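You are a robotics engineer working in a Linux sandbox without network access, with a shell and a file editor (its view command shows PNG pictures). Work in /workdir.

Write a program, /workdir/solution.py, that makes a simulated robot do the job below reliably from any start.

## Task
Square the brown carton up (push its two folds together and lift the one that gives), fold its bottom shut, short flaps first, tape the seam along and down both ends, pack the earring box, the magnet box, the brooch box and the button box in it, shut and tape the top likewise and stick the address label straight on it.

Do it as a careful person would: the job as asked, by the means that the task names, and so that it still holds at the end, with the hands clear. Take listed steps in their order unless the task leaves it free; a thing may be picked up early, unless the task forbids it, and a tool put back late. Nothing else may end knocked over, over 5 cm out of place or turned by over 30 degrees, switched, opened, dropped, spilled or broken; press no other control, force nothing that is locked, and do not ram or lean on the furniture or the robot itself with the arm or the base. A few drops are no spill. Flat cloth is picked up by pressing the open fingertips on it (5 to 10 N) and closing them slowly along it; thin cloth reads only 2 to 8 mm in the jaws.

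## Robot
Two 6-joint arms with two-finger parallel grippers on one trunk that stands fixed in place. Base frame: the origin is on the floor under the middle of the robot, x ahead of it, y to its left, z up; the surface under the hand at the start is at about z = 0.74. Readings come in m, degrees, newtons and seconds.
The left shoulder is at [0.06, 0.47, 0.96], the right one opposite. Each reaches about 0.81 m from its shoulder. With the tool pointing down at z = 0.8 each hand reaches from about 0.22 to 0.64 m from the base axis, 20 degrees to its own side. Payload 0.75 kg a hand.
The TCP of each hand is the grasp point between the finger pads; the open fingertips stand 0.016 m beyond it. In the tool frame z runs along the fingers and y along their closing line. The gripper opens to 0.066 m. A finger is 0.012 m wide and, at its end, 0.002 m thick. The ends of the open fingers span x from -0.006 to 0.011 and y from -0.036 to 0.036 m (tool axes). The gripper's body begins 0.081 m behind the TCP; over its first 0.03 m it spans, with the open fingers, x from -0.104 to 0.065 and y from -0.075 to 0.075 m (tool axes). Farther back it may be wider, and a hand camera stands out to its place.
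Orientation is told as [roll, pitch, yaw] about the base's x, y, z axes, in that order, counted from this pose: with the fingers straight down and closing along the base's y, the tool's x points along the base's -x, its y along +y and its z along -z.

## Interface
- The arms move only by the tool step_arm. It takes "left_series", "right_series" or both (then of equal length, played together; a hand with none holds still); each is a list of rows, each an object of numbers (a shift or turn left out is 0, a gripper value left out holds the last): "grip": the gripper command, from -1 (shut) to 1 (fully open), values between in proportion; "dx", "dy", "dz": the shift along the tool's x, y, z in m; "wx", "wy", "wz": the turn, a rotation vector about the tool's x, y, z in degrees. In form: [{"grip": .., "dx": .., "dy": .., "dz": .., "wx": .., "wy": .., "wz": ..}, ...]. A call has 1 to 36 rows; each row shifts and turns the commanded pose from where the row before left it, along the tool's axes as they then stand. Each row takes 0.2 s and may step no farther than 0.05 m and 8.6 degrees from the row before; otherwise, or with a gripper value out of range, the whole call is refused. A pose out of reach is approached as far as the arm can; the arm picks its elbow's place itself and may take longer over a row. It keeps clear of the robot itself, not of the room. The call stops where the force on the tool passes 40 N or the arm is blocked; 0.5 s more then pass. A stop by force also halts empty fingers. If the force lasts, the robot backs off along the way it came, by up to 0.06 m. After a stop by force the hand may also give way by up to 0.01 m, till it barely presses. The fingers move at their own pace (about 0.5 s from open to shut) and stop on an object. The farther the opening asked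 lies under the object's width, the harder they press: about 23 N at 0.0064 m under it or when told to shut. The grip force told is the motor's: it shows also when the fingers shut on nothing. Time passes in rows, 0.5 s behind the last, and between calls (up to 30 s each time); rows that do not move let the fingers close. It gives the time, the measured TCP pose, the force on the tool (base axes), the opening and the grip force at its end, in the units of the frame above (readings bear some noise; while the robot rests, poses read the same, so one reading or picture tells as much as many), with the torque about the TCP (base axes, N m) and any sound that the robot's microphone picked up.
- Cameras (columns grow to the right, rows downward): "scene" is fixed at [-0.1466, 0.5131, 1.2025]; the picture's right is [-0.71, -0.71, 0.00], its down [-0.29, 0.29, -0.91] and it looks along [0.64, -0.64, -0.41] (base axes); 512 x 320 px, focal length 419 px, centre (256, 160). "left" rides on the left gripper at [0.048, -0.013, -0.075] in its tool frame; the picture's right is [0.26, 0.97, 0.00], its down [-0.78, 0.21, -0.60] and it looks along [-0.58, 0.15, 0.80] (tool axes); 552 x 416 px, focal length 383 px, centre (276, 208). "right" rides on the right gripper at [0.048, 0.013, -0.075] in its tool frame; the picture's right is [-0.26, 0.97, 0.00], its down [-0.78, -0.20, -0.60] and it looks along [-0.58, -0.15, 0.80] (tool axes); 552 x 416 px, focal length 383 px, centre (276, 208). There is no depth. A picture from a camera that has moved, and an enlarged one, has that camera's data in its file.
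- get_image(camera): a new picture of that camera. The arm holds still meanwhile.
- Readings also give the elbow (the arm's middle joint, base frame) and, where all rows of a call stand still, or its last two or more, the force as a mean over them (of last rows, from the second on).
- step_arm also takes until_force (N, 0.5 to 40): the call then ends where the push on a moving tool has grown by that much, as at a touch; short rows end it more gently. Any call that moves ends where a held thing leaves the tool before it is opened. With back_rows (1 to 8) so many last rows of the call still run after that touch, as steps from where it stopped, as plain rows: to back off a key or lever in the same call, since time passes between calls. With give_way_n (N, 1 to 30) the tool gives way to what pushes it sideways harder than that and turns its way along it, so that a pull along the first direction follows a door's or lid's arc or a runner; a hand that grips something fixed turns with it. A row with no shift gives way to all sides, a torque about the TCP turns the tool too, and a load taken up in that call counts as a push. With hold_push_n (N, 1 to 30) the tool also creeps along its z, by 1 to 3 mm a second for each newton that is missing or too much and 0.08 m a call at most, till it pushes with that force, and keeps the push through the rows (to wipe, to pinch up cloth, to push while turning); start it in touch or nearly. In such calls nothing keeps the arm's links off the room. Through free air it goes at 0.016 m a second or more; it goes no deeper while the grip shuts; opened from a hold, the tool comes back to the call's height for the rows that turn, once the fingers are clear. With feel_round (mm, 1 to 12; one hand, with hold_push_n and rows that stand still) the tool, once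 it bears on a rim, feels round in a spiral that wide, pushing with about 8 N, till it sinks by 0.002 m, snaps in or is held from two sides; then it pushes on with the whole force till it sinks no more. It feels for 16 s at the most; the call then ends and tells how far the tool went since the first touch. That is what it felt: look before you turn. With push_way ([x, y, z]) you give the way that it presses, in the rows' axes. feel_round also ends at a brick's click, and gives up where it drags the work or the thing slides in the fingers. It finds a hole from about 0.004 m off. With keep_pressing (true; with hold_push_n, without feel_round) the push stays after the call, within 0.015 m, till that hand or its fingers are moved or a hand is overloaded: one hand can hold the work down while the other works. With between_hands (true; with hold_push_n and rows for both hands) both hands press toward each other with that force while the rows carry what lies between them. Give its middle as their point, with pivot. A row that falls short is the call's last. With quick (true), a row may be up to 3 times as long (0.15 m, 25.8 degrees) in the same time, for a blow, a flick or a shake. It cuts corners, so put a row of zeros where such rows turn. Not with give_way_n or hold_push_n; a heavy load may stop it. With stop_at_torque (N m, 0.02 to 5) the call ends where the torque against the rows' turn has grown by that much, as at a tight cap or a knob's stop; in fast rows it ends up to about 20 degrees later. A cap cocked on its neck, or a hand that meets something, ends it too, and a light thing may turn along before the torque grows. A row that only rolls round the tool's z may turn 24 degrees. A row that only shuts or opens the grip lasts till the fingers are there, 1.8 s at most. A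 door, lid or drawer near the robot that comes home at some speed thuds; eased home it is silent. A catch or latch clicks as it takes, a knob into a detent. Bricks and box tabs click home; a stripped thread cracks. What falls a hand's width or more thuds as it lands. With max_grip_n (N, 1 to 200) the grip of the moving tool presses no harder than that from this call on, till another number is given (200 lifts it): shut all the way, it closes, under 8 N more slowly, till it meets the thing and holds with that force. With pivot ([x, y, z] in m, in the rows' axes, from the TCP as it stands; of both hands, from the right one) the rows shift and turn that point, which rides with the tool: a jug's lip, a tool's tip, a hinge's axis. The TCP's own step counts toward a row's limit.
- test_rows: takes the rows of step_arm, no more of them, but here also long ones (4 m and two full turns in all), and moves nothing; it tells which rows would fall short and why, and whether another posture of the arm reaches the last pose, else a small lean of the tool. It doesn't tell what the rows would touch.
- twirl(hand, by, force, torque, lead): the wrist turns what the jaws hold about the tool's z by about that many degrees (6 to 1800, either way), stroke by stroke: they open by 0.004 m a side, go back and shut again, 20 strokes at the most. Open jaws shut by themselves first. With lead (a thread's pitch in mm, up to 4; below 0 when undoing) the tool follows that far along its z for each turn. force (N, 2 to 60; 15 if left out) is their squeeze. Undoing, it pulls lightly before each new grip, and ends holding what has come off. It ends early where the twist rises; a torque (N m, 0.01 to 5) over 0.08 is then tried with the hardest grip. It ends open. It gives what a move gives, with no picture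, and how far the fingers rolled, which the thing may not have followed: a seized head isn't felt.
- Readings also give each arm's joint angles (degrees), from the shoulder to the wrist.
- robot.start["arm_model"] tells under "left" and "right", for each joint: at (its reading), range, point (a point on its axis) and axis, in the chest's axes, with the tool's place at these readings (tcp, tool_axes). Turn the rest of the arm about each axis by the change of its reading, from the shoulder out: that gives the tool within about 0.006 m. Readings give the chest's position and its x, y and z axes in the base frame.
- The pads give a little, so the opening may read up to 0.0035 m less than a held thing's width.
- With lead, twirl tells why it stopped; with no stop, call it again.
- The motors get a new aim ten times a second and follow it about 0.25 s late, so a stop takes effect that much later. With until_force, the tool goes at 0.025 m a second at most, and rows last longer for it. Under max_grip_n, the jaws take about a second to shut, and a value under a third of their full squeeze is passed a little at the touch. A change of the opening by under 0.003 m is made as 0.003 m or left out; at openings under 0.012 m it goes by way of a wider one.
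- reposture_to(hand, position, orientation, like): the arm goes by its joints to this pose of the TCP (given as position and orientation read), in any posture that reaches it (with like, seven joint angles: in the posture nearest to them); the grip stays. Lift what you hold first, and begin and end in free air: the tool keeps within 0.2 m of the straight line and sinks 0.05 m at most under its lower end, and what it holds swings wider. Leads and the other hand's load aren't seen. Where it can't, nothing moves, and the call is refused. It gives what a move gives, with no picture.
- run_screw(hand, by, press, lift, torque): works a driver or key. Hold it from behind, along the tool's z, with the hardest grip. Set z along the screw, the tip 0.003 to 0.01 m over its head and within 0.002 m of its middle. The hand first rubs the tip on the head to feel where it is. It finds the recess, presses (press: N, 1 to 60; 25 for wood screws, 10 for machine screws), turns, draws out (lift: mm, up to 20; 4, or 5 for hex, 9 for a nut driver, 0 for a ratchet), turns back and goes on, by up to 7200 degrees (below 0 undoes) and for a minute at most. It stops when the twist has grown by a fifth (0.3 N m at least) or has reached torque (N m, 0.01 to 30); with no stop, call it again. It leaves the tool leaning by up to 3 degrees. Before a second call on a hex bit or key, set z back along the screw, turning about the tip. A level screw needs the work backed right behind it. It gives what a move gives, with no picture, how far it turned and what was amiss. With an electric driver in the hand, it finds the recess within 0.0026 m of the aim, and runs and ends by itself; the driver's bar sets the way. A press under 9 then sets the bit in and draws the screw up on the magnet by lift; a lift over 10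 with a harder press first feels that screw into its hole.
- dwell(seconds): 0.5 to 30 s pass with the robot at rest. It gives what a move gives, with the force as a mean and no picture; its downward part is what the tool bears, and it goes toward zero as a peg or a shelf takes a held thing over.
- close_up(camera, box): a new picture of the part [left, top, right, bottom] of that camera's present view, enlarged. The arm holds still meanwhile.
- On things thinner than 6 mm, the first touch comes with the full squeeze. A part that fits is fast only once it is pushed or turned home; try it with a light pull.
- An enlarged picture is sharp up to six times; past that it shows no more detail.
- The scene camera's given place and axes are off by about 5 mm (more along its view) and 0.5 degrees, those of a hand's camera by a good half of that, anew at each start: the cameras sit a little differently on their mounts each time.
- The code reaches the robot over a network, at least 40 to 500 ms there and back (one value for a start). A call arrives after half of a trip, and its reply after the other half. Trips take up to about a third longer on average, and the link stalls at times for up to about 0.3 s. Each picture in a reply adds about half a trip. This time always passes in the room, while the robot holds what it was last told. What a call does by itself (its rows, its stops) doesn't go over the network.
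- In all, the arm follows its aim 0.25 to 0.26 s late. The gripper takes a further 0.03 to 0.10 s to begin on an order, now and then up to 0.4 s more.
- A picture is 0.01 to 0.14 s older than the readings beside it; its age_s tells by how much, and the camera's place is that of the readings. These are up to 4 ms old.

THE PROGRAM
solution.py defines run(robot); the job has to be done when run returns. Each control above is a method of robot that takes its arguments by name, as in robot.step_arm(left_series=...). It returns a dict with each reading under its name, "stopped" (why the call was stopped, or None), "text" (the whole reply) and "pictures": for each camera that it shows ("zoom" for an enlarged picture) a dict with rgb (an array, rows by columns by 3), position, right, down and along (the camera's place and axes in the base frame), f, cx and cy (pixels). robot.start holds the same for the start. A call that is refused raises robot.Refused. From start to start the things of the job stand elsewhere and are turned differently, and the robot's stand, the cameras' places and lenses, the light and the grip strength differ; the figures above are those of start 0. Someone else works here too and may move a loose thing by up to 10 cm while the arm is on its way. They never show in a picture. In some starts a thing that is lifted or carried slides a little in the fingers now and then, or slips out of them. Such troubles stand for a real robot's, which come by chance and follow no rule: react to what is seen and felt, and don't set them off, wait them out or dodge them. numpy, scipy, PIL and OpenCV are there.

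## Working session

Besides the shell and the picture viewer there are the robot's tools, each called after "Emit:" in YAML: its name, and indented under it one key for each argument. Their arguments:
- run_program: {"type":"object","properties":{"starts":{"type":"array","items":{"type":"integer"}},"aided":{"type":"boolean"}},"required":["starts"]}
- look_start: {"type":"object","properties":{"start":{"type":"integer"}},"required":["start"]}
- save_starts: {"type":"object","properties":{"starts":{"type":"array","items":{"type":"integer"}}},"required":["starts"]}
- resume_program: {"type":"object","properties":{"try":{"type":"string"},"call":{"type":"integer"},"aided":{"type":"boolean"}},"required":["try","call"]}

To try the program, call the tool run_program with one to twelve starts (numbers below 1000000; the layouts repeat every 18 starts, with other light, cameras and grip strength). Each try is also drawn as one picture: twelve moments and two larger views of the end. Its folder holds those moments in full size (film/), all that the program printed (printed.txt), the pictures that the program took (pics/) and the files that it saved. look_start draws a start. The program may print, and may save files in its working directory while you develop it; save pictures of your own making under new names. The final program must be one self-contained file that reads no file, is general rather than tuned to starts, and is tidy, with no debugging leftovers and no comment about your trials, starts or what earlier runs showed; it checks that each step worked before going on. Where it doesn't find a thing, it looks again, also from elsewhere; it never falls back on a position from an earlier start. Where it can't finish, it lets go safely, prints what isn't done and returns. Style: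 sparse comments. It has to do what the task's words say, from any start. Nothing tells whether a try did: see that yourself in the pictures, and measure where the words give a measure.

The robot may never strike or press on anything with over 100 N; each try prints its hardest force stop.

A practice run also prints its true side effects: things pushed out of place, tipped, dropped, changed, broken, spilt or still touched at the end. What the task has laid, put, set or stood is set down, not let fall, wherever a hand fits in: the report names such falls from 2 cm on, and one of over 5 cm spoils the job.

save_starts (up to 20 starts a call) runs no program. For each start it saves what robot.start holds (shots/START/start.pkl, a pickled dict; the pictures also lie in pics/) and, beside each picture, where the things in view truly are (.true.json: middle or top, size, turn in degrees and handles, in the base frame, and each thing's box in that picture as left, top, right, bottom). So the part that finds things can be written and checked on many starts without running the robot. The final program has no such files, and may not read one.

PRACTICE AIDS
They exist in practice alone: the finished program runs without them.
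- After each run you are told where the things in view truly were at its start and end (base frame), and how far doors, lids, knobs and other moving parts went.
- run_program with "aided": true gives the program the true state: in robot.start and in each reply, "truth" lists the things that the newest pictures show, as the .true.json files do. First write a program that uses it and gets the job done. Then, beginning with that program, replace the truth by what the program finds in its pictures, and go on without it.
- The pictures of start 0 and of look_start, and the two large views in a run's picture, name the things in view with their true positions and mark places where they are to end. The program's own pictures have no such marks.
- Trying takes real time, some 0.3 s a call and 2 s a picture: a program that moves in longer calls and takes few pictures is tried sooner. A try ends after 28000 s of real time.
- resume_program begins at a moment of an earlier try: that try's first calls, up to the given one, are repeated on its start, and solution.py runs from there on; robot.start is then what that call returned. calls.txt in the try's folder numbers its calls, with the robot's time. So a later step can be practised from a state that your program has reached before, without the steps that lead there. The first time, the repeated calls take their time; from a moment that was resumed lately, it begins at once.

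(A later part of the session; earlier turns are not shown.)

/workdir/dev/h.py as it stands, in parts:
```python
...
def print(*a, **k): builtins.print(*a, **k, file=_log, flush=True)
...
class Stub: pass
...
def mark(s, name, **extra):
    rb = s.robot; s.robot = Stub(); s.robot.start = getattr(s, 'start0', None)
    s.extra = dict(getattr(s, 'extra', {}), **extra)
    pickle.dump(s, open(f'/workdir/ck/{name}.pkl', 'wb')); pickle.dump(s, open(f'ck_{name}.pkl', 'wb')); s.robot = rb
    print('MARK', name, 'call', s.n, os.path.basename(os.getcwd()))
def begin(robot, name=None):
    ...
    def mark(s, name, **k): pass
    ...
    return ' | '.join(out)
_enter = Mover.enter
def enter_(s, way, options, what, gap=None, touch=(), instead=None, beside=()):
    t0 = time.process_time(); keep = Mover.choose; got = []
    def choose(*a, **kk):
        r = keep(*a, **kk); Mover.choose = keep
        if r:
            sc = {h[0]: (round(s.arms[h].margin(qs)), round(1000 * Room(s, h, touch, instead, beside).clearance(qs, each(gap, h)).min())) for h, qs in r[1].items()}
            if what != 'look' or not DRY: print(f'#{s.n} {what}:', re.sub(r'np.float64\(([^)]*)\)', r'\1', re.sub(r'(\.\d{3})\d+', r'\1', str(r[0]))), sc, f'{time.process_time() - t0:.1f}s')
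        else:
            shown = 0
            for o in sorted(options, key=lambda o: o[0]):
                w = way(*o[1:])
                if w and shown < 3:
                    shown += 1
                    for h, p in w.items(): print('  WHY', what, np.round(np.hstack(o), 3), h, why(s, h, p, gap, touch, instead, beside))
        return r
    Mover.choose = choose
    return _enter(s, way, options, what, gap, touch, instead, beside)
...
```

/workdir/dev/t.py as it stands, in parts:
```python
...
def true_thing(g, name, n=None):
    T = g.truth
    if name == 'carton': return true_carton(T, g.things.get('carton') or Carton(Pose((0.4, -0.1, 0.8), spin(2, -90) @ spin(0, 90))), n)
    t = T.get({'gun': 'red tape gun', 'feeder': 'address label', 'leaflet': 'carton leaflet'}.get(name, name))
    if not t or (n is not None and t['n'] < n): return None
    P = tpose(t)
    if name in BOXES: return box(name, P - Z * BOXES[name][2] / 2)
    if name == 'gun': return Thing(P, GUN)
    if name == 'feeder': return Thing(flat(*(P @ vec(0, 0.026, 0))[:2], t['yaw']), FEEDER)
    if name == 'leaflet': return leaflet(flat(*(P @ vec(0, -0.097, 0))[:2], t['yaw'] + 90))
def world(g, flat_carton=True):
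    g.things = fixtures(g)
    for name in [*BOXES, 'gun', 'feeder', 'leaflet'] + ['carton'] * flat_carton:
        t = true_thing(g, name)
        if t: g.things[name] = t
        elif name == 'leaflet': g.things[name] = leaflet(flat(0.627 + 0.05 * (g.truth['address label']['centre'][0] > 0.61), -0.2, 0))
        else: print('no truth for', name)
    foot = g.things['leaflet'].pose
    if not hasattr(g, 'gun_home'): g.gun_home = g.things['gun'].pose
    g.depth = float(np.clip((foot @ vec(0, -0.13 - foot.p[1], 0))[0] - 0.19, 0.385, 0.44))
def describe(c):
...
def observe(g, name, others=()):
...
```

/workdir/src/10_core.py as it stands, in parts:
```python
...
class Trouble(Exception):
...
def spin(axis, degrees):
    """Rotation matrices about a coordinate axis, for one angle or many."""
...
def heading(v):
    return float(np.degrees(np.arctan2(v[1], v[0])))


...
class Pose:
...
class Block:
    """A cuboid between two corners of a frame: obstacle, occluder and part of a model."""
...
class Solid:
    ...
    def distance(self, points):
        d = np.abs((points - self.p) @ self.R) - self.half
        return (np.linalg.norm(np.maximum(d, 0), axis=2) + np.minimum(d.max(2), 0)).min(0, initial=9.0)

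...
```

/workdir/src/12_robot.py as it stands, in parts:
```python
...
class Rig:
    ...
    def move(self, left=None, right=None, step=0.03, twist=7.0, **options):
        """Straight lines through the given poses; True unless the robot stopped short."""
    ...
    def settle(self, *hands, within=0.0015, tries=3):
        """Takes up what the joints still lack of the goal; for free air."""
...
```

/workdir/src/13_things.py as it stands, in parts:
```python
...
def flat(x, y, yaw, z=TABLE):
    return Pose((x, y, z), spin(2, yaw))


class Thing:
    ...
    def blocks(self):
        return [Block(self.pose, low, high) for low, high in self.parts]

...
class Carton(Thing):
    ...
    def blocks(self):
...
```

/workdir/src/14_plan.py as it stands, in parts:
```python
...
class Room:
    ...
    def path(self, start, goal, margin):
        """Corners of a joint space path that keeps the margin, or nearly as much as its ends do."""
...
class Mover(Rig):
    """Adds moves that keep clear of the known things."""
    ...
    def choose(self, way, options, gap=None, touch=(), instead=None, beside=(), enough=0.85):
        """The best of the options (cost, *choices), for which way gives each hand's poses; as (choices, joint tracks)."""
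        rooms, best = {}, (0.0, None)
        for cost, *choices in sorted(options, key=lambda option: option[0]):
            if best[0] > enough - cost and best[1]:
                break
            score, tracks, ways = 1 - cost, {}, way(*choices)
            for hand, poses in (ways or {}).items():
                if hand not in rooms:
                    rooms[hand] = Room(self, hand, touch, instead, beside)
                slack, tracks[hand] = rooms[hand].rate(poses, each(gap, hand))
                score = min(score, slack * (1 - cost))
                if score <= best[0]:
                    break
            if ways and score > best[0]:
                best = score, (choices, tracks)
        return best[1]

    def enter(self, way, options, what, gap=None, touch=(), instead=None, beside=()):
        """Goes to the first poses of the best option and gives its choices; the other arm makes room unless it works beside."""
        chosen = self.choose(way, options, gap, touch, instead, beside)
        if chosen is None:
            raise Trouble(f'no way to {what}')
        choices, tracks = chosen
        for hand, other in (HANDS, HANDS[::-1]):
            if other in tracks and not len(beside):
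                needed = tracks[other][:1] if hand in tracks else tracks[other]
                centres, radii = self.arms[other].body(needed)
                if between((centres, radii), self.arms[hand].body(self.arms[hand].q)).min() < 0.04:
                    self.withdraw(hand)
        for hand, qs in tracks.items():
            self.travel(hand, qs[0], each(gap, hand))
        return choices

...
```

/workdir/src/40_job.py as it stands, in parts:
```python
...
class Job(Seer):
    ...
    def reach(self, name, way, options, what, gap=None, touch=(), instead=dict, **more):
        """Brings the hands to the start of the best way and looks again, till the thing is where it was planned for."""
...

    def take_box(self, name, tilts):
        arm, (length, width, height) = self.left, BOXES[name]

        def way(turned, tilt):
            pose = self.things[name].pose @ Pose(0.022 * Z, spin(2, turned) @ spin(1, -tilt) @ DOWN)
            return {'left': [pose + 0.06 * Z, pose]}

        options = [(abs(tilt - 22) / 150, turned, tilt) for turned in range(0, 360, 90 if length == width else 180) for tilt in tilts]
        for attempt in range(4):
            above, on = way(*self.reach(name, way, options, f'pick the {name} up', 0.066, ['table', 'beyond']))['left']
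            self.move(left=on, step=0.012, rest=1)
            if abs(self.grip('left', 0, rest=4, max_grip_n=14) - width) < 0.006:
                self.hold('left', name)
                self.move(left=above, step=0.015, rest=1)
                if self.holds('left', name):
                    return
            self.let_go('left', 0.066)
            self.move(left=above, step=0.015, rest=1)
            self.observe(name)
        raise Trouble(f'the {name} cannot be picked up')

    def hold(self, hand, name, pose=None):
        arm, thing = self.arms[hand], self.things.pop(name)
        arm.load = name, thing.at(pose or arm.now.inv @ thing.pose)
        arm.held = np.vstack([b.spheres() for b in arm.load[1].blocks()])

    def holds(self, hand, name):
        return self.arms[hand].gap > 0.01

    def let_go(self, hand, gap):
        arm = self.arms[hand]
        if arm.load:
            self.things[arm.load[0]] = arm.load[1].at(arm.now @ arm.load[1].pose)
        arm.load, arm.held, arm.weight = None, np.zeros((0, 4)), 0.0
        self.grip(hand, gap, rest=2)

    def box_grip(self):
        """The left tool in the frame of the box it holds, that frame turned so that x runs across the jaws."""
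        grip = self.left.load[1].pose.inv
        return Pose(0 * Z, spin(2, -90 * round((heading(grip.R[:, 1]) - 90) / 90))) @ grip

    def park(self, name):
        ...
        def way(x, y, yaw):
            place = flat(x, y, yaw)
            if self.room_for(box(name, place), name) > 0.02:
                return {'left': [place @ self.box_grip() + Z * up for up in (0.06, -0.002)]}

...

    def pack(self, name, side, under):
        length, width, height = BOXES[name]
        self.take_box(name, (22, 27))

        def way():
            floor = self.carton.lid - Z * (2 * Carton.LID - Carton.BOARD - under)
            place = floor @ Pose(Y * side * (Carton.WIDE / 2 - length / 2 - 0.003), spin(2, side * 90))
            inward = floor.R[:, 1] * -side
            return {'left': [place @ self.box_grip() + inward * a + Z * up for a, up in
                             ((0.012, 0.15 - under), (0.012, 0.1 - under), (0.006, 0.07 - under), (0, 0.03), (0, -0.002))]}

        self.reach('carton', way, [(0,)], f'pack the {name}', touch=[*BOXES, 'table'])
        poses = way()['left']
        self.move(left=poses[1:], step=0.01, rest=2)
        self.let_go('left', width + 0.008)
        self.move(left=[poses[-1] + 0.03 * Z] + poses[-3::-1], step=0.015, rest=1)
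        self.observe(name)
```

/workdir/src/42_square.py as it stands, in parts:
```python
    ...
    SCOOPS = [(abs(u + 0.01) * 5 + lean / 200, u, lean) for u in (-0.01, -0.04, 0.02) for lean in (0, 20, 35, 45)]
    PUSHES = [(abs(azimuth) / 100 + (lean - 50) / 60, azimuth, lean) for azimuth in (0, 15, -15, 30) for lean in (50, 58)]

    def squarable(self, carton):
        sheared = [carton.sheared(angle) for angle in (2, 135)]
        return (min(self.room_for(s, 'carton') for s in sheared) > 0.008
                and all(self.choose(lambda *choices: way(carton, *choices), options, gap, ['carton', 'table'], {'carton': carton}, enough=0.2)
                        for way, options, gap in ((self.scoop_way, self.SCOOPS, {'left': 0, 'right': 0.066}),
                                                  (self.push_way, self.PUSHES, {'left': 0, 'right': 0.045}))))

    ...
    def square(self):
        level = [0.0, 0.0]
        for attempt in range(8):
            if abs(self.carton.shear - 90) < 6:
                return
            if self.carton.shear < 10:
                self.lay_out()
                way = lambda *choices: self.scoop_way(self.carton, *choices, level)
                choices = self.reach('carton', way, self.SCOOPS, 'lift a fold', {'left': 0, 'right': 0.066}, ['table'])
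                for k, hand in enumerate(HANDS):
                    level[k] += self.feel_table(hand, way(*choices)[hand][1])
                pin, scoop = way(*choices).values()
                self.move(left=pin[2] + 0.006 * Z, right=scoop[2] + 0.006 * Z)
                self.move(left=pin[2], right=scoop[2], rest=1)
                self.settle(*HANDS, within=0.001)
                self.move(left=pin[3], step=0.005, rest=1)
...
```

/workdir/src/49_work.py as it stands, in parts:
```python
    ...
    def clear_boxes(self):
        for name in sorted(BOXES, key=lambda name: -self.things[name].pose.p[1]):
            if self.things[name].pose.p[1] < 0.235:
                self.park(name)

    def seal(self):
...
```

View /workdir/tmp/m.png

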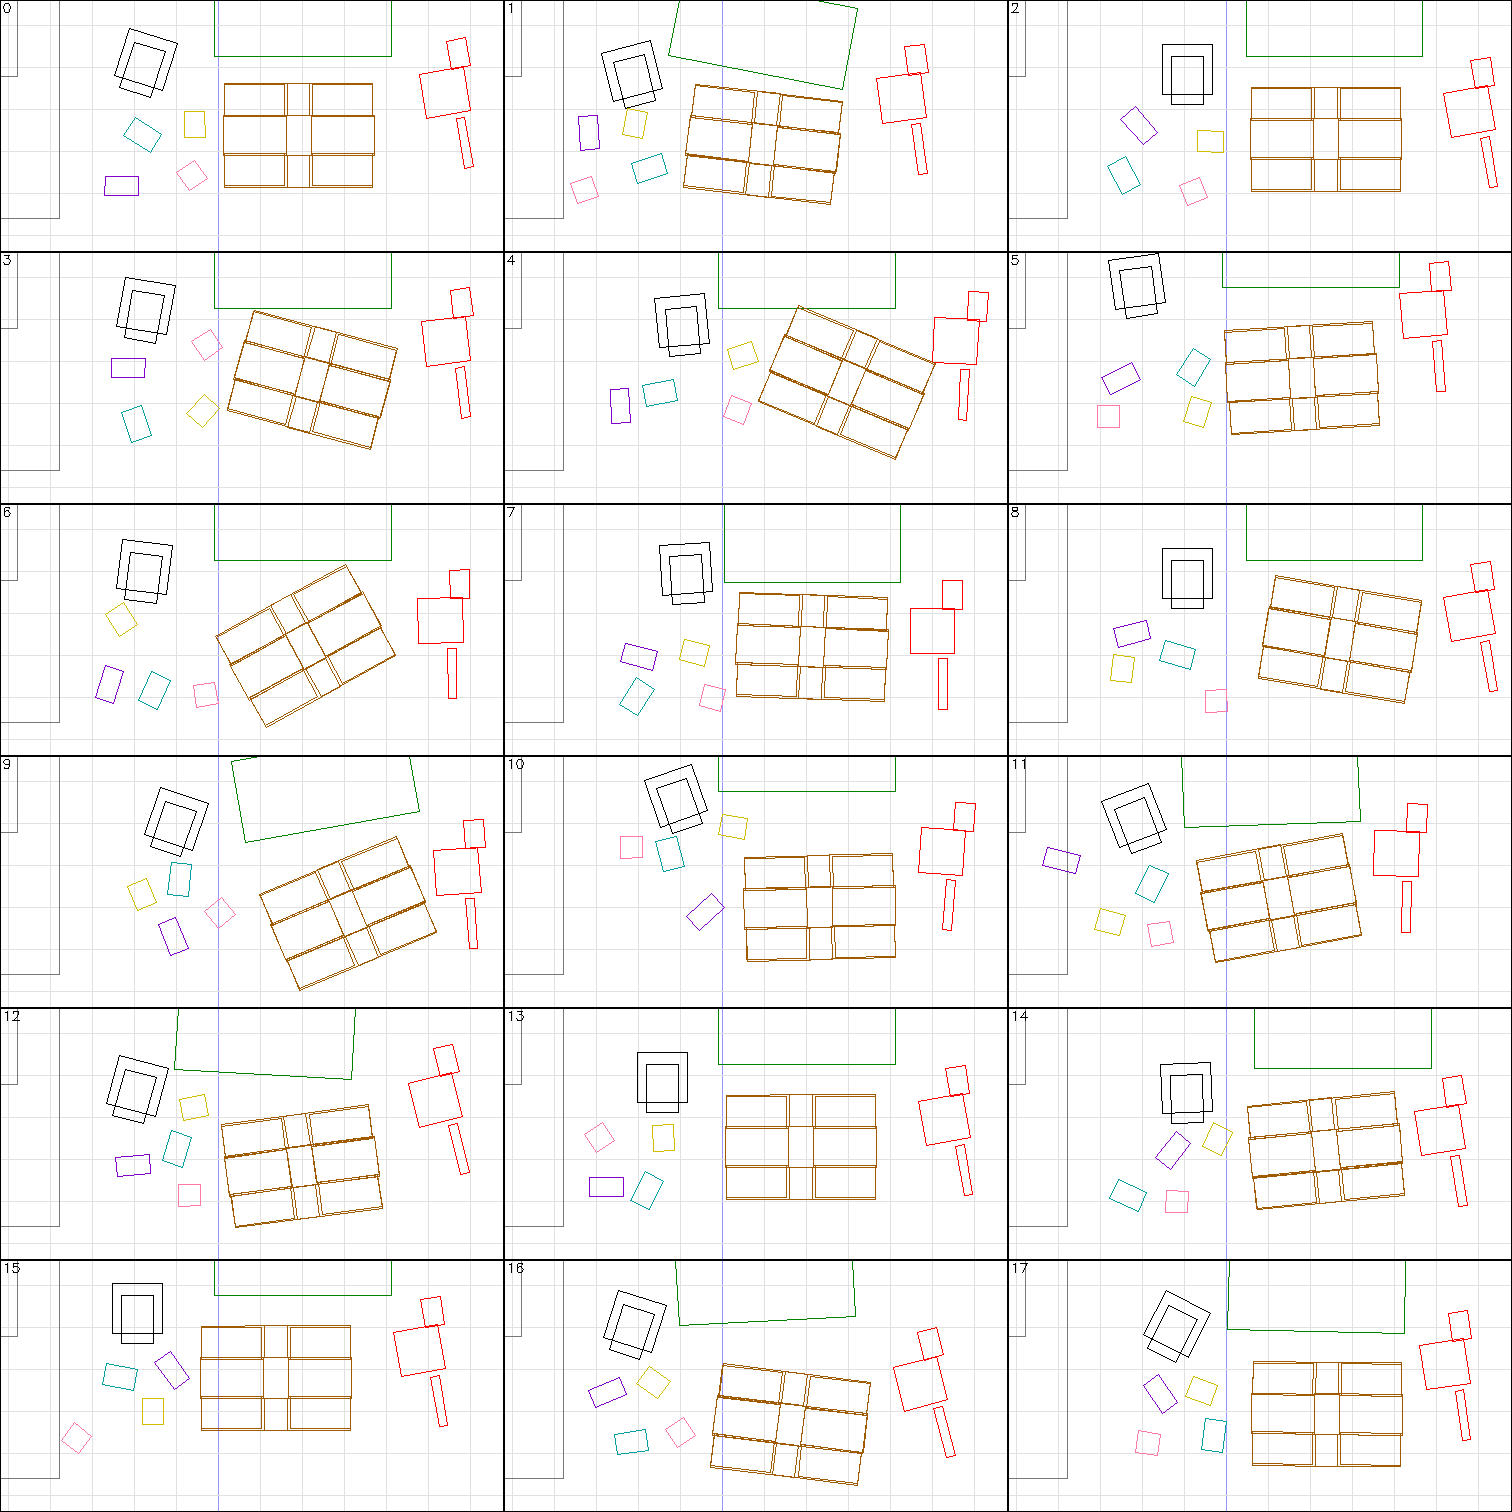

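```bash
cd /workdir; python3 - <<'E'
p='src/40_job.py'; s=open(p).read()
a=s.index("    def take_box("); b=s.index("    def hold(")
s=s[:a]+'''    def box_way(self, name, hand):
        def way(turned, tilt):
            pose = self.things[name].pose @ Pose(0.022 * Z, spin(2, turned) @ spin(1, -tilt) @ DOWN)
            return {hand: [pose + 0.05 * Z, pose]}
        return way

    def box_grips(self, name, tilts=(22, 10, 0, 35, -15, 46, -30, -42)):
        length, width, _ = BOXES[name]
        return [(abs(tilt - 22) / 150, turned, tilt) for turned in range(0, 360, 90 if length == width else 180) for tilt in tilts]

    def can_take(self, name, hand, *tilts):
        return self.choose(self.box_way(name, hand), self.box_grips(name, *tilts), 0.066, [name, 'table', 'beyond'], enough=0)

    def take_box(self, name, hand, *tilts):
        way = self.box_way(name, hand)
        for attempt in range(4):
            above, on = way(*self.reach(name, way, self.box_grips(name, *tilts), f'pick the {name} up', 0.066, ['table', 'beyond']))[hand]
            self.move(**{hand: on}, step=0.012, rest=1)
            if abs(self.grip(hand, 0, rest=4, max_grip_n=14) - BOXES[name][1]) < 0.006:
                self.hold(hand, name)
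                self.move(**{hand: above}, step=0.015, rest=1)
                if self.holds(hand, name):
                    return
            self.let_go(hand, 0.066)
            self.move(**{hand: above}, step=0.015, rest=1)
            self.observe(name)
        raise Trouble(f'the {name} cannot be picked up')

'''+s[b:]
a=s.index("    def box_grip(self)"); b=s.index("    def pack(")
s=s[:a]+'''    def box_grip(self, hand):
        """The tool in the frame of the box it holds, that frame turned so that x runs across the jaws."""
        grip = self.arms[hand].load[1].pose.inv
        return Pose(0 * Z, spin(2, -90 * round((heading(grip.R[:, 1]) - 90) / 90))) @ grip

    def set_down(self, name, hand, places):
        """Sets the held box down at one of the places (cost, x, y), with room for fingers at it and its neighbours."""
        fingers = lambda pose: Block(pose, (-0.014, -0.047, 0), (0.014, 0.047, 0.02))
        others = {other: t for other, t in self.things.items() if other not in ('table', 'beyond')}
        solid = Solid([b for t in others.values() for b in t.blocks()] + [fingers(t.pose) for other, t in others.items() if other in BOXES])
        outline, grip = box(name, Pose(0 * Z)).blocks()[0].points(0.015), self.box_grip(hand)

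        def way(x, y, yaw):
            place = flat(x, y, yaw)
            points = place @ outline
            if points[:, 0].min() > self.edge and points[:, 1].max() < 0.355 and solid.distance(points).min() > 0.008:
                return {hand: [place @ grip + Z * up for up in (0.05, -0.002)]}

        options = [(cost + 0.03 * (yaw % 90 > 0), x, y, yaw) for cost, x, y in places for yaw in range(0, 360, 30)]
        above, on = way(*self.enter(way, options, f'put the {name} aside', touch=['table', 'beyond'], enough=0.3))[hand]
        self.settle(hand)
        self.move(**{hand: on}, step=0.01, rest=2)
        self.let_go(hand, 0.066)
        self.move(**{hand: above}, step=0.015, rest=1)
        self.observe(name)

    def park(self, name):
        if not self.can_take(name, 'left'):
            self.take_box(name, 'right')
            self.set_down(name, 'right', [(np.hypot(x - 0.34, y - 0.02) * 3, x, y)
                                          for x, y in product(np.arange(0.29, 0.46, 0.02), np.arange(-0.08, 0.12, 0.02))])
        self.take_box(name, 'left')
        self.set_down(name, 'left', [((0.33 - y) * 3 + abs(x - self.edge) * 0.3, x, y)
                                     for x, y in product(self.edge + np.arange(0.027, 0.3, 0.015), np.arange(0.2, 0.331, 0.016))])

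'''+s[b:]
s=s.replace("self.take_box(name, (22, 27))","self.take_box(name, 'left', (22, 27))").replace("self.box_grip()","self.box_grip('left')")
open(p,'w').write(s)
p='src/14_plan.py'; s=open(p).read()
s=s.replace("def enter(self, way, options, what, gap=None, touch=(), instead=None, beside=()):","def enter(self, way, options, what, gap=None, touch=(), instead=None, beside=(), enough=0.85):")
s=s.replace("chosen = self.choose(way, options, gap, touch, instead, beside)","chosen = self.choose(way, options, gap, touch, instead, beside, enough)")
s=s.replace("if best[0] > enough - cost and best[1]:","if best[0] > enough * (1 - cost):")
open(p,'w').write(s)
p='dev/h.py'; s=open(p).read()
s=s.replace("def enter_(s, way, options, what, gap=None, touch=(), instead=None, beside=()):","def enter_(s, way, options, what, gap=None, touch=(), instead=None, beside=(), **k):")
s=s.replace("touch, instead, beside)\nMover","touch, instead, beside, **k)\nMover")
open(p,'w').write(s)
p='src/49_work.py'; s=open(p).read()
s=s.replace("""        for name in sorted(BOXES, key=lambda name: -self.things[name].pose.p[1]):
            if self.things[name].pose.p[1] < 0.235:
                self.park(name)
""","""        for attempt in range(8):
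            waiting = [name for name in BOXES if self.things[name].pose.p[1] < 0.195]
            if not waiting:
                return
            self.park(max(waiting, key=lambda name: self.things[name].pose.p[1] + bool(self.can_take(name, 'left'))))
""")
open(p,'w').write(s)
p='src/42_square.py'; s=open(p).read()
s=s.replace("(lean - 50) / 60, azimuth, lean) for azimuth in (0, 15, -15, 30) for lean in (50, 58)]","(46 - lean) / 30, azimuth, lean) for azimuth in (0, 15, -15, 30) for lean in (46, 42)]")
open(p,'w').write(s)
p='dev/t.py'; s=open(p).read()
s=s.replace("""    g.depth =""","""    g.edge = 0.255 + 0.05 * (g.truth['address label']['centre'][0] > 0.61)
    g.depth =""")
open(p,'w').write(s)
E
timeout 550 dev/all square
```

```text
0: == square 63 ok (7s)
1: == square 46 ok (4s)
2: == square 59 there is no room to square the carton up (7s)
3: == square 55 ok (63s)
4: == square 77 nc(a, 'round', decimals=decimals, out=out)
    return _wrapit(obj, method, *args, **kwds)
    result = getattr(arr, method)(*args, **kwds)
numpy._core._exceptions._UFuncNoLoopError: ufunc 'multiply' did not contain a loop with signature matching types (dtype('<U32'), dtype('float64')) -> None
 (9s)
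5: == square 54 ok (6s)
6: == square 55 ok (48s)
7: == square 61 there is no room to square the carton up (2s)
8: == square 61 ok (26s)
9: == square 73 there is no room to square the carton up (3s)
10: == clear 36 no way to pick the brooch box up (18s)
       WHY pick the brooch box up [  0. 180.  22.] right m -13 [ 44  80  12 -14 106 141] q5 106 (-3, 'carton', 31, '3/4') | m -13 [  44   80   12  166 -106  -39] q5 106 (-3, 'carton', 31, '3/4')
       WHY pick the brooch box up [ 0.08  0.   10.  ] right m -12 [ 38  79  12   7  83 -44] q5 83 (-3, 'carton', 27, '3/4') | m -12 [  38   79   12 -173  -83  136] q5 83 (-3, 'carton', 27, '3/4')
11: == square 56 ok (6s)
12: == square 70 ok (36s)
13: == square 56 ok (27s)
14: == square 66 there is no room to square the carton up (3s)
15: == square 60 ok (32s)
16: == square 54 ok (13s)
17: == square 79 ok (23s)
```

```bash
cd /workdir; python3 - <<'E'
p='dev/h.py'; s=open(p).read()
s=s.replace("np.round(np.hstack(o), 3), h,","short(o), h,")
s=s.replace("re.sub(r'np.float64\\(([^)]*)\\)', r'\\1', re.sub(r'(\\.\\d{3})\\d+', r'\\1', str(r[0])))","short(r[0])")
s=s.replace("_enter = Mover.enter","def short(o): return re.sub(r'np.(?:float|int)64\\(([^)]*)\\)', r'\\1', re.sub(r'(\\.\\d{3})\\d+', r'\\1', str(o)))\n_enter = Mover.enter")
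open(p,'w').write(s)
E
cat > dev/go <<'E'
#!/bin/bash
# go CK 'python statements'  -> writes solution.py
cat > /workdir/solution.py <<EOF
import sys; sys.path.insert(0, '/workdir/dev')
from t import *
def run(robot):
    g = begin(robot, '$1')
    try:
$(echo "$2" | sed 's/^/        /')
    except Trouble as e:
        print('TROUBLE', e); mark(g, 'trouble')
EOF
E
chmod +x dev/go; cat tmp/dry_0.txt; dev/go cal_0 "world(g); steps(g, 'clear', 'square', 0)"
```

```text
== clear 36
#36 pick the magnet box up: [0, 10] {'l': (25, 19)} 0.0s
#41 put the magnet box aside: [0.297, 0.328, 0] {'l': (31, 9)} 0.0s
#45 pick the earring box up: [0, 22] {'l': (20, 20)} 0.0s
#50 put the earring box aside: [0.387, 0.328, 90] {'l': (31, 7)} 0.0s
#54 pick the brooch box up: [0, 35] {'l': (16, 13)} 0.0s
#59 put the brooch box aside: [0.477, 0.312, 90] {'l': (18, 12)} 0.1s
== square 63
#63 lift a fold: [-0.04, 45] {'l': (19, 3), 'r': (35, 29)} 0.1s
#69 r n=9 end [  -6   27  117 -127  -56  135] margin 38 at [  -6   27  117 -127  -56  135] jump 24 q5min 11 <<<
#85 push the folds together: [0, 42] {'l': (14, 11), 'r': (38, 37)} 0.1s
#87 l n=11 end [-42  45  86 -63  34  98] margin 21 at [-42  45  86 -63  34  98] jump 30 q5min 12 <<<
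```

Emit:
run_program:
  starts: []

```text
refused: 1 to 12 whole numbers below 1000000
```

Emit:
resume_program:
  try: "045_start0"
  call: 36
  aided: true

```text
start 0: the program ran to its end; ended at 190 s after 87 calls; force stops 0; side effects: none; picture: runs/053_start0/film.png
truly, at the start (base frame, m): brown carton middle [0.439, -0.115, 0.742], turned -90.0 degrees; earring box middle [0.343, 0.064, 0.753], turned 35.0 degrees; brown carton inside top [0.397, -0.115, 0.818], turned -90.0 degrees; magnet box middle [0.44, 0.181, 0.755], turned -123.0 degrees; brooch box middle [0.465, 0.057, 0.752], turned 2.0 degrees; button box middle [0.318, 0.231, 0.754], turned -91.0 degrees; address label middle [0.595, 0.182, 0.815], turned -108.0 degrees; brown carton back bottom flap middle [0.353, -0.265, 0.751], turned to 0.0 degrees (shut 90.0, open 0.0); brown carton front bottom flap middle [0.353, -0.115, 0.742], turned to 0.0 degrees (shut 90.0, open 0.0); brown carton left bottom flap middle [0.357, -0.085, 0.748], turned to 0.0 degrees (shut 90.0, open 0.0); brown carton back wall middle [0.439, -0.265, 0.751], turned to 178.0 degrees (shut 90.0, open 0.0); brown carton left wall middle [0.439, -0.085, 0.748], turned to 2.0 degrees (shut 90.0, open 0.0); brown carton right bottom flap middle [0.357, -0.295, 0.744], turned to -0.0 degrees (shut 90.0, open 0.0); brown carton back top flap middle [0.525, -0.265, 0.751], turned to 0.0 degrees (shut 90.0, open 0.0); brown carton front top flap middle [0.526, -0.115, 0.742], turned to 0.0 degrees (shut 90.0, open 0.0); brown carton left top flap middle [0.522, -0.085, 0.748], turned to 0.0 degrees (shut 90.0, open 0.0)
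truly, at the end (base frame, m): brown carton middle [0.435, -0.192, 0.742], turned -94.0 degrees; brown carton inside top [0.393, -0.19, 0.818], turned -94.0 degrees; magnet box middle [0.294, 0.329, 0.755], turned -1.0 degrees; brooch box middle [0.462, -0.054, 0.752], turned -3.0 degrees; button box middle [0.318, 0.231, 0.754], turned -91.0 degrees; address label middle [0.595, 0.182, 0.815], turned -108.0 degrees; brown carton left wall middle [0.437, -0.162, 0.748], turned to 2.0 degrees (shut 90.0, open 0.0); brown carton left top flap middle [0.519, -0.168, 0.748], turned to 0.0 degrees (shut 90.0, open 0.0); brown carton left bottom flap middle [0.355, -0.157, 0.748], turned to 0.0 degrees (shut 90.0, open 0.0); brown carton front top flap middle [0.521, -0.198, 0.742], turned to 0.0 degrees (shut 90.0, open 0.0); brown carton front bottom flap middle [0.349, -0.187, 0.742], turned to 0.0 degrees (shut 90.0, open 0.0); label feeder middle [0.62, 0.174, 0.777], turned -108.0 degrees; carton leaflet middle [0.715, -0.162, 0.873], turned -86.0 degrees; brown carton back wall middle [0.426, -0.342, 0.751], turned to 178.0 degrees (shut 90.0, open 0.0); brown carton back top flap middle [0.512, -0.348, 0.751], turned to 0.0 degrees (shut 90.0, open 0.0); brown carton back bottom flap middle [0.339, -0.337, 0.751], turned to 0.0 degrees (shut 90.0, open 0.0)
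truly, parts that move: brown carton back bottom flap turns from 90 (shut) to 0 (open) degrees: 0 at the start, 0 to 0 on the way, 0 at the end; brown carton front bottom flap turns from 90 (shut) to 0 (open) degrees: 0 at the start, 0 to 0 on the way, 0 at the end; brown carton left bottom flap turns from 90 (shut) to 0 (open) degrees: 0 at the start, 0 to 0 on the way, 0 at the end; brown carton back wall turns from 90 (shut) to 0 (open) degrees: 178 at the start, 178 to 178 on the way, 178 at the end; brown carton left wall turns from 90 (shut) to 0 (open) degrees: 2 at the start, 2 to 2 on the way, 2 at the end; brown carton right bottom flap turns from 90 (shut) to 0 (open) degrees: -0 at the start, -0 to -0 on the way, -0 at the end; brown carton back top flap turns from 90 (shut) to 0 (open) degrees: 0 at the start, 0 to 0 on the way, 0 at the end; brown carton front top flap turns from 90 (shut) to 0 (open) degrees: 0 at the start, 0 to 0 on the way, 0 at the end
```

```bash
cd /workdir; cut -c1-200 $(dev/L)/log.txt
```

```text
== clear 36
#36 pick the magnet box up: [0, 10] {'l': (25, 19)} 0.0s
   #40 magnet box [0.44  0.181 0.74 ] yaw -123.0 moved 0 tilt 0
#44 put the magnet box aside: [0.297, 0.328, 0] {'l': (31, 10)} 0.0s
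   #52 magnet box [0.294 0.329 0.74 ] yaw -1.0 moved 3 tilt 0
#52 pick the earring box up: [0, 22] {'l': (20, 20)} 0.0s
   #56 earring box [0.343 0.064 0.74 ] yaw 35.0 moved 0 tilt 0
#61 put the earring box aside: [0.387, 0.328, 90] {'l': (31, 10)} 0.0s
   #69 earring box [0.389 0.33  0.74 ] yaw 90.0 moved 2 tilt 0
#69 pick the brooch box up: [0, 35] {'l': (16, 13)} 0.0s
   #73 brooch box [0.465 0.057 0.74 ] yaw 2.0 moved 0 tilt 0
   #82 brooch box [0.465 0.052 0.74 ] yaw 0.0 moved 5 tilt 0
#82 pick the brooch box up: [0, 35] {'l': (16, 13)} 0.0s
   #86 brooch box [0.465 0.052 0.74 ] yaw 0.0 moved 0 tilt 0
   #97 brooch box [ 0.466 -0.009  0.74 ] yaw 0.0 moved 61 tilt 0
#97 pick the brooch box up: [180, -42] {'l': (6, 1)} 0.0s
   #101 brooch box [ 0.466 -0.009  0.74 ] yaw 0.0 moved 0 tilt 0
   #110 brooch box [ 0.463 -0.008  0.74 ] yaw -2.0 moved 3 tilt 0
#110 pick the brooch box up: [180, -42] {'l': (8, 1)} 0.0s
   #114 brooch box [ 0.463 -0.008  0.74 ] yaw -2.0 moved 0 tilt 0
   #123 brooch box [ 0.462 -0.054  0.74 ] yaw -3.0 moved 46 tilt 0
TROUBLE the brooch box cannot be picked up
MARK trouble call 123 053_start0
```

View /workdir/runs/053_start0/film.png

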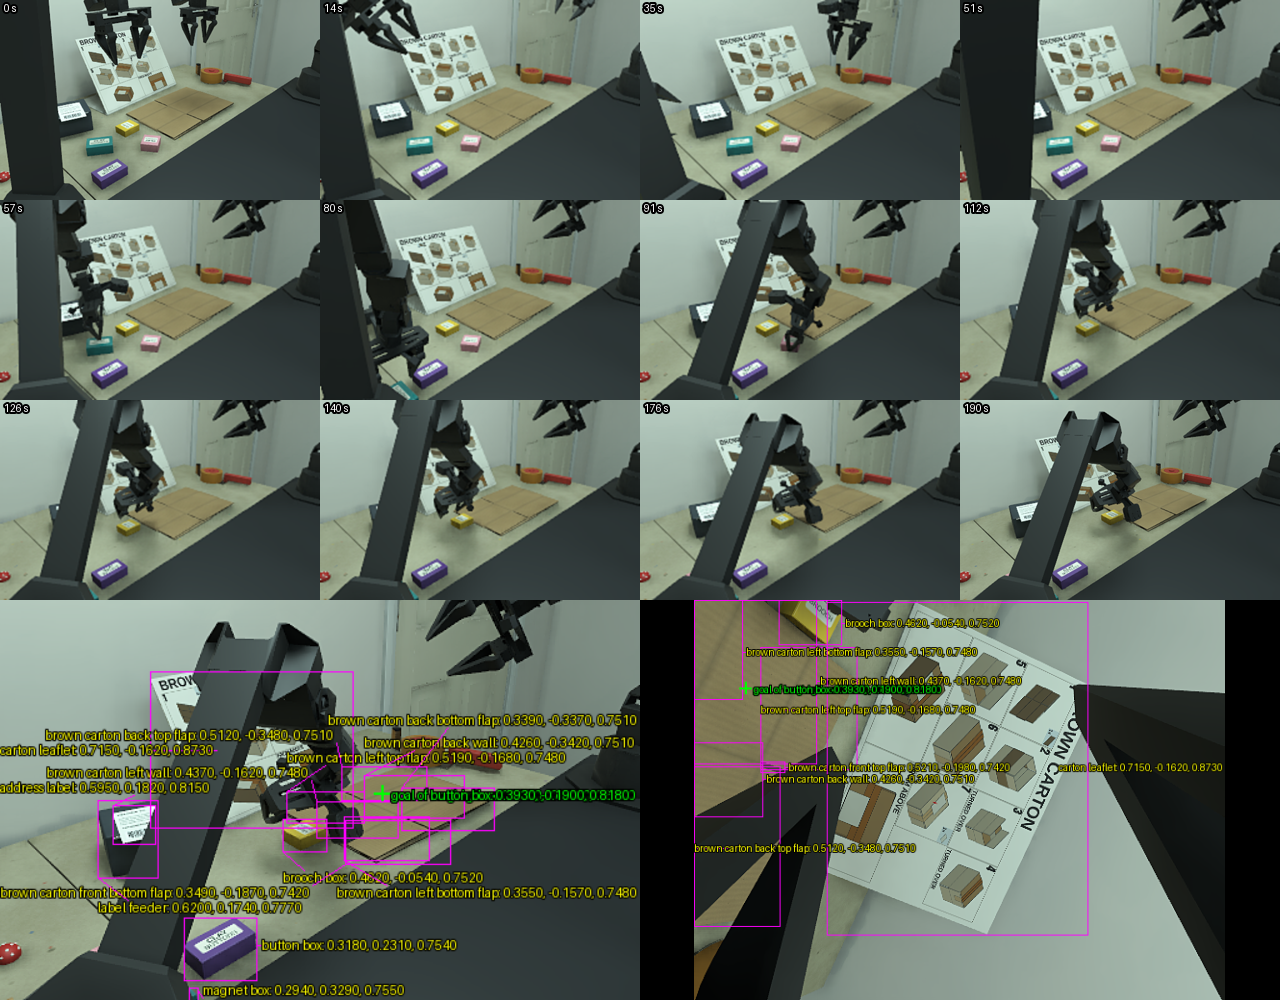

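```bash
cd /workdir; python3 - <<'E'
import json
j=json.load(open('shots/0/pics/000_scene.true.json'))
for t in (j if isinstance(j,list) else j.get('things',j)):
    if 'box' in t['name'] or 'label' in t['name']: print(t)
E
sed -n 70,84p $(dev/L)/calls.txt | cut -c1-260; dev/sv -c 3 -s 0.7 72 81 85
```

```text
{'name': 'earring box', 'centre': [0.343, 0.064, 0.753], 'size': [0.052, 0.052, 0.026], 'yaw': 35.0, 'tilt': 0, 'foot_top_z': [0.74, 0.766], 'box': [224, 215, 258, 244]}
{'name': 'magnet box', 'centre': [0.44, 0.181, 0.755], 'size': [0.075, 0.05, 0.03], 'yaw': -123.0, 'tilt': 0, 'foot_top_z': [0.74, 0.77], 'box': [138, 217, 182, 250]}
{'name': 'brooch box', 'centre': [0.465, 0.057, 0.752], 'size': [0.05, 0.062, 0.024], 'yaw': 2.0, 'tilt': 0, 'foot_top_z': [0.74, 0.764], 'box': [184, 191, 223, 220]}
{'name': 'button box', 'centre': [0.318, 0.231, 0.754], 'size': [0.08, 0.045, 0.028], 'yaw': -91.0, 'tilt': 0, 'foot_top_z': [0.74, 0.768], 'box': [146, 254, 205, 304]}
{'name': 'address label', 'centre': [0.595, 0.182, 0.815], 'size': [0.076, 0.114, 0.0], 'yaw': -108.0, 'tilt': 0, 'foot_top_z': [0.814, 0.816], 'box': [92, 164, 139, 195]}
70 112.3 s step_arm
71 112.5 s close_up
72 112.9 s get_image
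73 113.2 s get_image
74 114.5 s step_arm
75 115.6 s step_arm
76 117.5 s step_arm
77 119.5 s step_arm
78 121.0 s step_arm
79 122.8 s step_arm
80 123.0 s close_up
81 123.4 s get_image
82 123.7 s get_image
83 125.2 s step_arm
84 125.5 s close_up
[54, 55, 56, 67, 68, 69, 71, 72, 73, 80, 81, 82, 84, 85, 86, 95, 96, 97, 99, 100, 101, 108, 109, 110, 112, 113, 114, 121, 122, 123]
```

View /workdir/tmp/m.png

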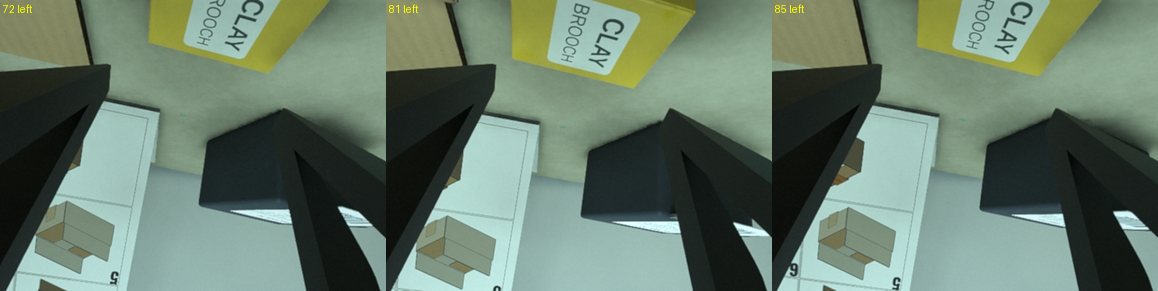

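```bash
cd /workdir; python3 - <<'E'
p='dev/t.py'; s=open(p).read()
s=s.replace("return box(name, P - Z * BOXES[name][2] / 2)","return box(name, P @ Pose(-Z * BOXES[name][2] / 2, spin(2, 90 * (name[:2] == 'br'))))")
s=s.replace("flat(0.627 + 0.05","flat(0.618 + 0.05")
open(p,'w').write(s)
p='src/40_job.py'; s=open(p).read()
s=s.replace("return {hand: [pose + 0.05 * Z, pose]}","return {hand: [pose - 0.04 * pose.R[:, 2] + 0.02 * Z, pose, pose + 0.04 * Z]}")
s=s.replace("above, on = way(*self.reach(name, way, self.box_grips","_, on, above = way(*self.reach(name, way, self.box_grips")
open(p,'w').write(s)
p='src/14_plan.py'; s=open(p).read()
s=s.replace("beside=(), enough=0.85):\n        \"\"\"The best","beside=(), enough=0.85, least=0.0):\n        \"\"\"The best")
s=s.replace("rooms, best = {}, (0.0, None)","rooms, best = {}, (least, None)").replace("if best[0] > enough * (1 - cost):","if best[1] and best[0] > enough * (1 - cost):")
open(p,'w').write(s)
p='src/42_square.py'; s=open(p).read()
s=s.replace("{'carton': carton}, enough=0.2)","{'carton': carton}, enough=0, least=0.22)")
open(p,'w').write(s)
p='src/40_job.py'; s=open(p).read()
s=s.replace("[name, 'table', 'beyond'], enough=0)","[name, 'table', 'beyond'], enough=0, least=0.15)")
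open(p,'w').write(s)
E
dev/all square 0; cat tmp/dry_0.txt
```

```text
0: == square 66 ok (26s)
== clear 36
#36 pick the magnet box up: [0, 10] {'l': (25, 19)} 0.0s
#41 put the magnet box aside: [0.297, 0.328, 0] {'l': (31, 9)} 0.0s
#46 pick the earring box up: [0, 22] {'l': (20, 20)} 0.0s
#51 put the earring box aside: [0.387, 0.328, 90] {'l': (31, 7)} 0.0s
#55 pick the brooch box up: [180, 22] {'l': (16, 14)} 0.0s
#61 put the brooch box aside: [0.477, 0.312, 90] {'l': (23, 20)} 0.1s
== square 66
#66 slide the flat carton: [('left', 'right'), 1, 0, 50] {'l': (8, 12), 'r': (33, 37)} 0.1s
#68 l n=8 end [-44  52  70 115 -38 -86] margin 14 at [-44  52  70 115 -38 -86] jump 31 q5min 14 <<<
#78 lift a fold: [-0.01, 20] {'l': (9, 13), 'r': (33, 11)} 0.0s
#100 push the folds together: [0, 42] {'l': (13, 11), 'r': (36, 35)} 0.1s
```

Emit:
resume_program:
  try: "045_start0"
  call: 36
  aided: true

```text
start 0: the program ran to its end; ended at 164 s after 57 calls; force stops 0; side effects: none; picture: runs/054_start0/film.png
truly, at the start (base frame, m): brown carton middle [0.439, -0.115, 0.742], turned -90.0 degrees; earring box middle [0.343, 0.064, 0.753], turned 35.0 degrees; brown carton inside top [0.397, -0.115, 0.818], turned -90.0 degrees; magnet box middle [0.44, 0.181, 0.755], turned -123.0 degrees; brooch box middle [0.465, 0.057, 0.752], turned 2.0 degrees; button box middle [0.318, 0.231, 0.754], turned -91.0 degrees; address label middle [0.595, 0.182, 0.815], turned -108.0 degrees; brown carton back bottom flap middle [0.353, -0.265, 0.751], turned to 0.0 degrees (shut 90.0, open 0.0); brown carton front bottom flap middle [0.353, -0.115, 0.742], turned to 0.0 degrees (shut 90.0, open 0.0); brown carton left bottom flap middle [0.357, -0.085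, 0.748], turned to 0.0 degrees (shut 90.0, open 0.0); brown carton back wall middle [0.439, -0.265, 0.751], turned to 178.0 degrees (shut 90.0, open 0.0); brown carton left wall middle [0.439, -0.085, 0.748], turned to 2.0 degrees (shut 90.0, open 0.0); brown carton right bottom flap middle [0.357, -0.295, 0.744], turned to -0.0 degrees (shut 90.0, open 0.0); brown carton back top flap middle [0.525, -0.265, 0.751], turned to 0.0 degrees (shut 90.0, open 0.0); brown carton front top flap middle [0.526, -0.115, 0.742], turned to 0.0 degrees (shut 90.0, open 0.0); brown carton left top flap middle [0.522, -0.085, 0.748], turned to 0.0 degrees (shut 90.0, open 0.0)
truly, at the end (base frame, m): brown carton middle [0.439, -0.115, 0.742], turned -90.0 degrees; earring box middle [0.389, 0.329, 0.753], turned 90.0 degrees; brown carton inside top [0.397, -0.115, 0.818], turned -90.0 degrees; magnet box middle [0.294, 0.327, 0.755], turned 0.0 degrees; brooch box middle [0.478, 0.302, 0.752], turned 178.0 degrees; button box middle [0.318, 0.231, 0.754], turned -91.0 degrees; address label middle [0.595, 0.182, 0.815], turned -108.0 degrees; label feeder middle [0.62, 0.174, 0.777], turned -108.0 degrees; brown carton left top flap middle [0.522, -0.085, 0.748], turned to 0.0 degrees (shut 90.0, open 0.0); brown carton front top flap middle [0.526, -0.115, 0.742], turned to 0.0 degrees (shut 90.0, open 0.0); carton leaflet middle [0.715, -0.162, 0.873], turned -86.0 degrees; brown carton left wall middle [0.439, -0.085, 0.748], turned to 2.0 degrees (shut 90.0, open 0.0); brown carton left bottom flap middle [0.357, -0.085, 0.748], turned to 0.0 degrees (shut 90.0, open 0.0); brown carton front bottom flap middle [0.353, -0.115, 0.742], turned to 0.0 degrees (shut 90.0,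 open 0.0); brown carton back top flap middle [0.525, -0.265, 0.751], turned to 0.0 degrees (shut 90.0, open 0.0); brown carton back bottom flap middle [0.353, -0.265, 0.751], turned to 0.0 degrees (shut 90.0, open 0.0)
truly, parts that move: brown carton back bottom flap turns from 90 (shut) to 0 (open) degrees: 0 at the start, 0 to 0 on the way, 0 at the end; brown carton front bottom flap turns from 90 (shut) to 0 (open) degrees: 0 at the start, 0 to 0 on the way, 0 at the end; brown carton left bottom flap turns from 90 (shut) to 0 (open) degrees: 0 at the start, 0 to 0 on the way, 0 at the end; brown carton back wall turns from 90 (shut) to 0 (open) degrees: 178 at the start, 178 to 178 on the way, 178 at the end; brown carton left wall turns from 90 (shut) to 0 (open) degrees: 2 at the start, 2 to 2 on the way, 2 at the end; brown carton right bottom flap turns from 90 (shut) to 0 (open) degrees: -0 at the start, -0 to -0 on the way, -0 at the end; brown carton back top flap turns from 90 (shut) to 0 (open) degrees: 0 at the start, 0 to 0 on the way, 0 at the end; brown carton front top flap turns from 90 (shut) to 0 (open) degrees: 0 at the start, 0 to 0 on the way, 0 at the end
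```

```bash
cd /workdir; cut -c1-200 $(dev/L)/log.txt
```

```text
== clear 36
#36 pick the magnet box up: [0, 10] {'l': (25, 19)} 0.0s
   #40 magnet box [0.44  0.181 0.74 ] yaw -123.0 moved 0 tilt 0
#45 put the magnet box aside: [0.297, 0.328, 0] {'l': (31, 8)} 0.0s
   #54 magnet box [0.294 0.327 0.74 ] yaw -0.0 moved 3 tilt 0
#54 pick the earring box up: [0, 22] {'l': (20, 20)} 0.0s
   #58 earring box [0.343 0.064 0.74 ] yaw 35.0 moved 0 tilt 0
#65 put the earring box aside: [0.387, 0.328, 90] {'l': (31, 9)} 0.0s
   #72 earring box [0.389 0.329 0.74 ] yaw 90.0 moved 1 tilt 0
#72 pick the brooch box up: [180, 22] {'l': (16, 14)} 0.0s
   #77 brooch box [0.465 0.057 0.74 ] yaw 92.0 moved 0 tilt 0
#82 put the brooch box aside: [0.477, 0.312, 90] {'l': (23, 19)} 0.1s
   #91 brooch box [0.478 0.302 0.74 ] yaw -92.0 moved 10 tilt 0
MARK clear_0 call 91 054_start0
== square 91
#91 slide the flat carton: [('left', 'right'), 1, 0, 50] {'l': (8, 12), 'r': (33, 37)} 0.1s
   TEXT 93 ["left hand out of reach, approached as far as the arm can: row 4 (row 4: the arm can't take that pose from this posture; short by 0.017 m and 6.0 degrees)"]
TROUBLE a place is out of reach
MARK trouble call 93 054_start0
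```

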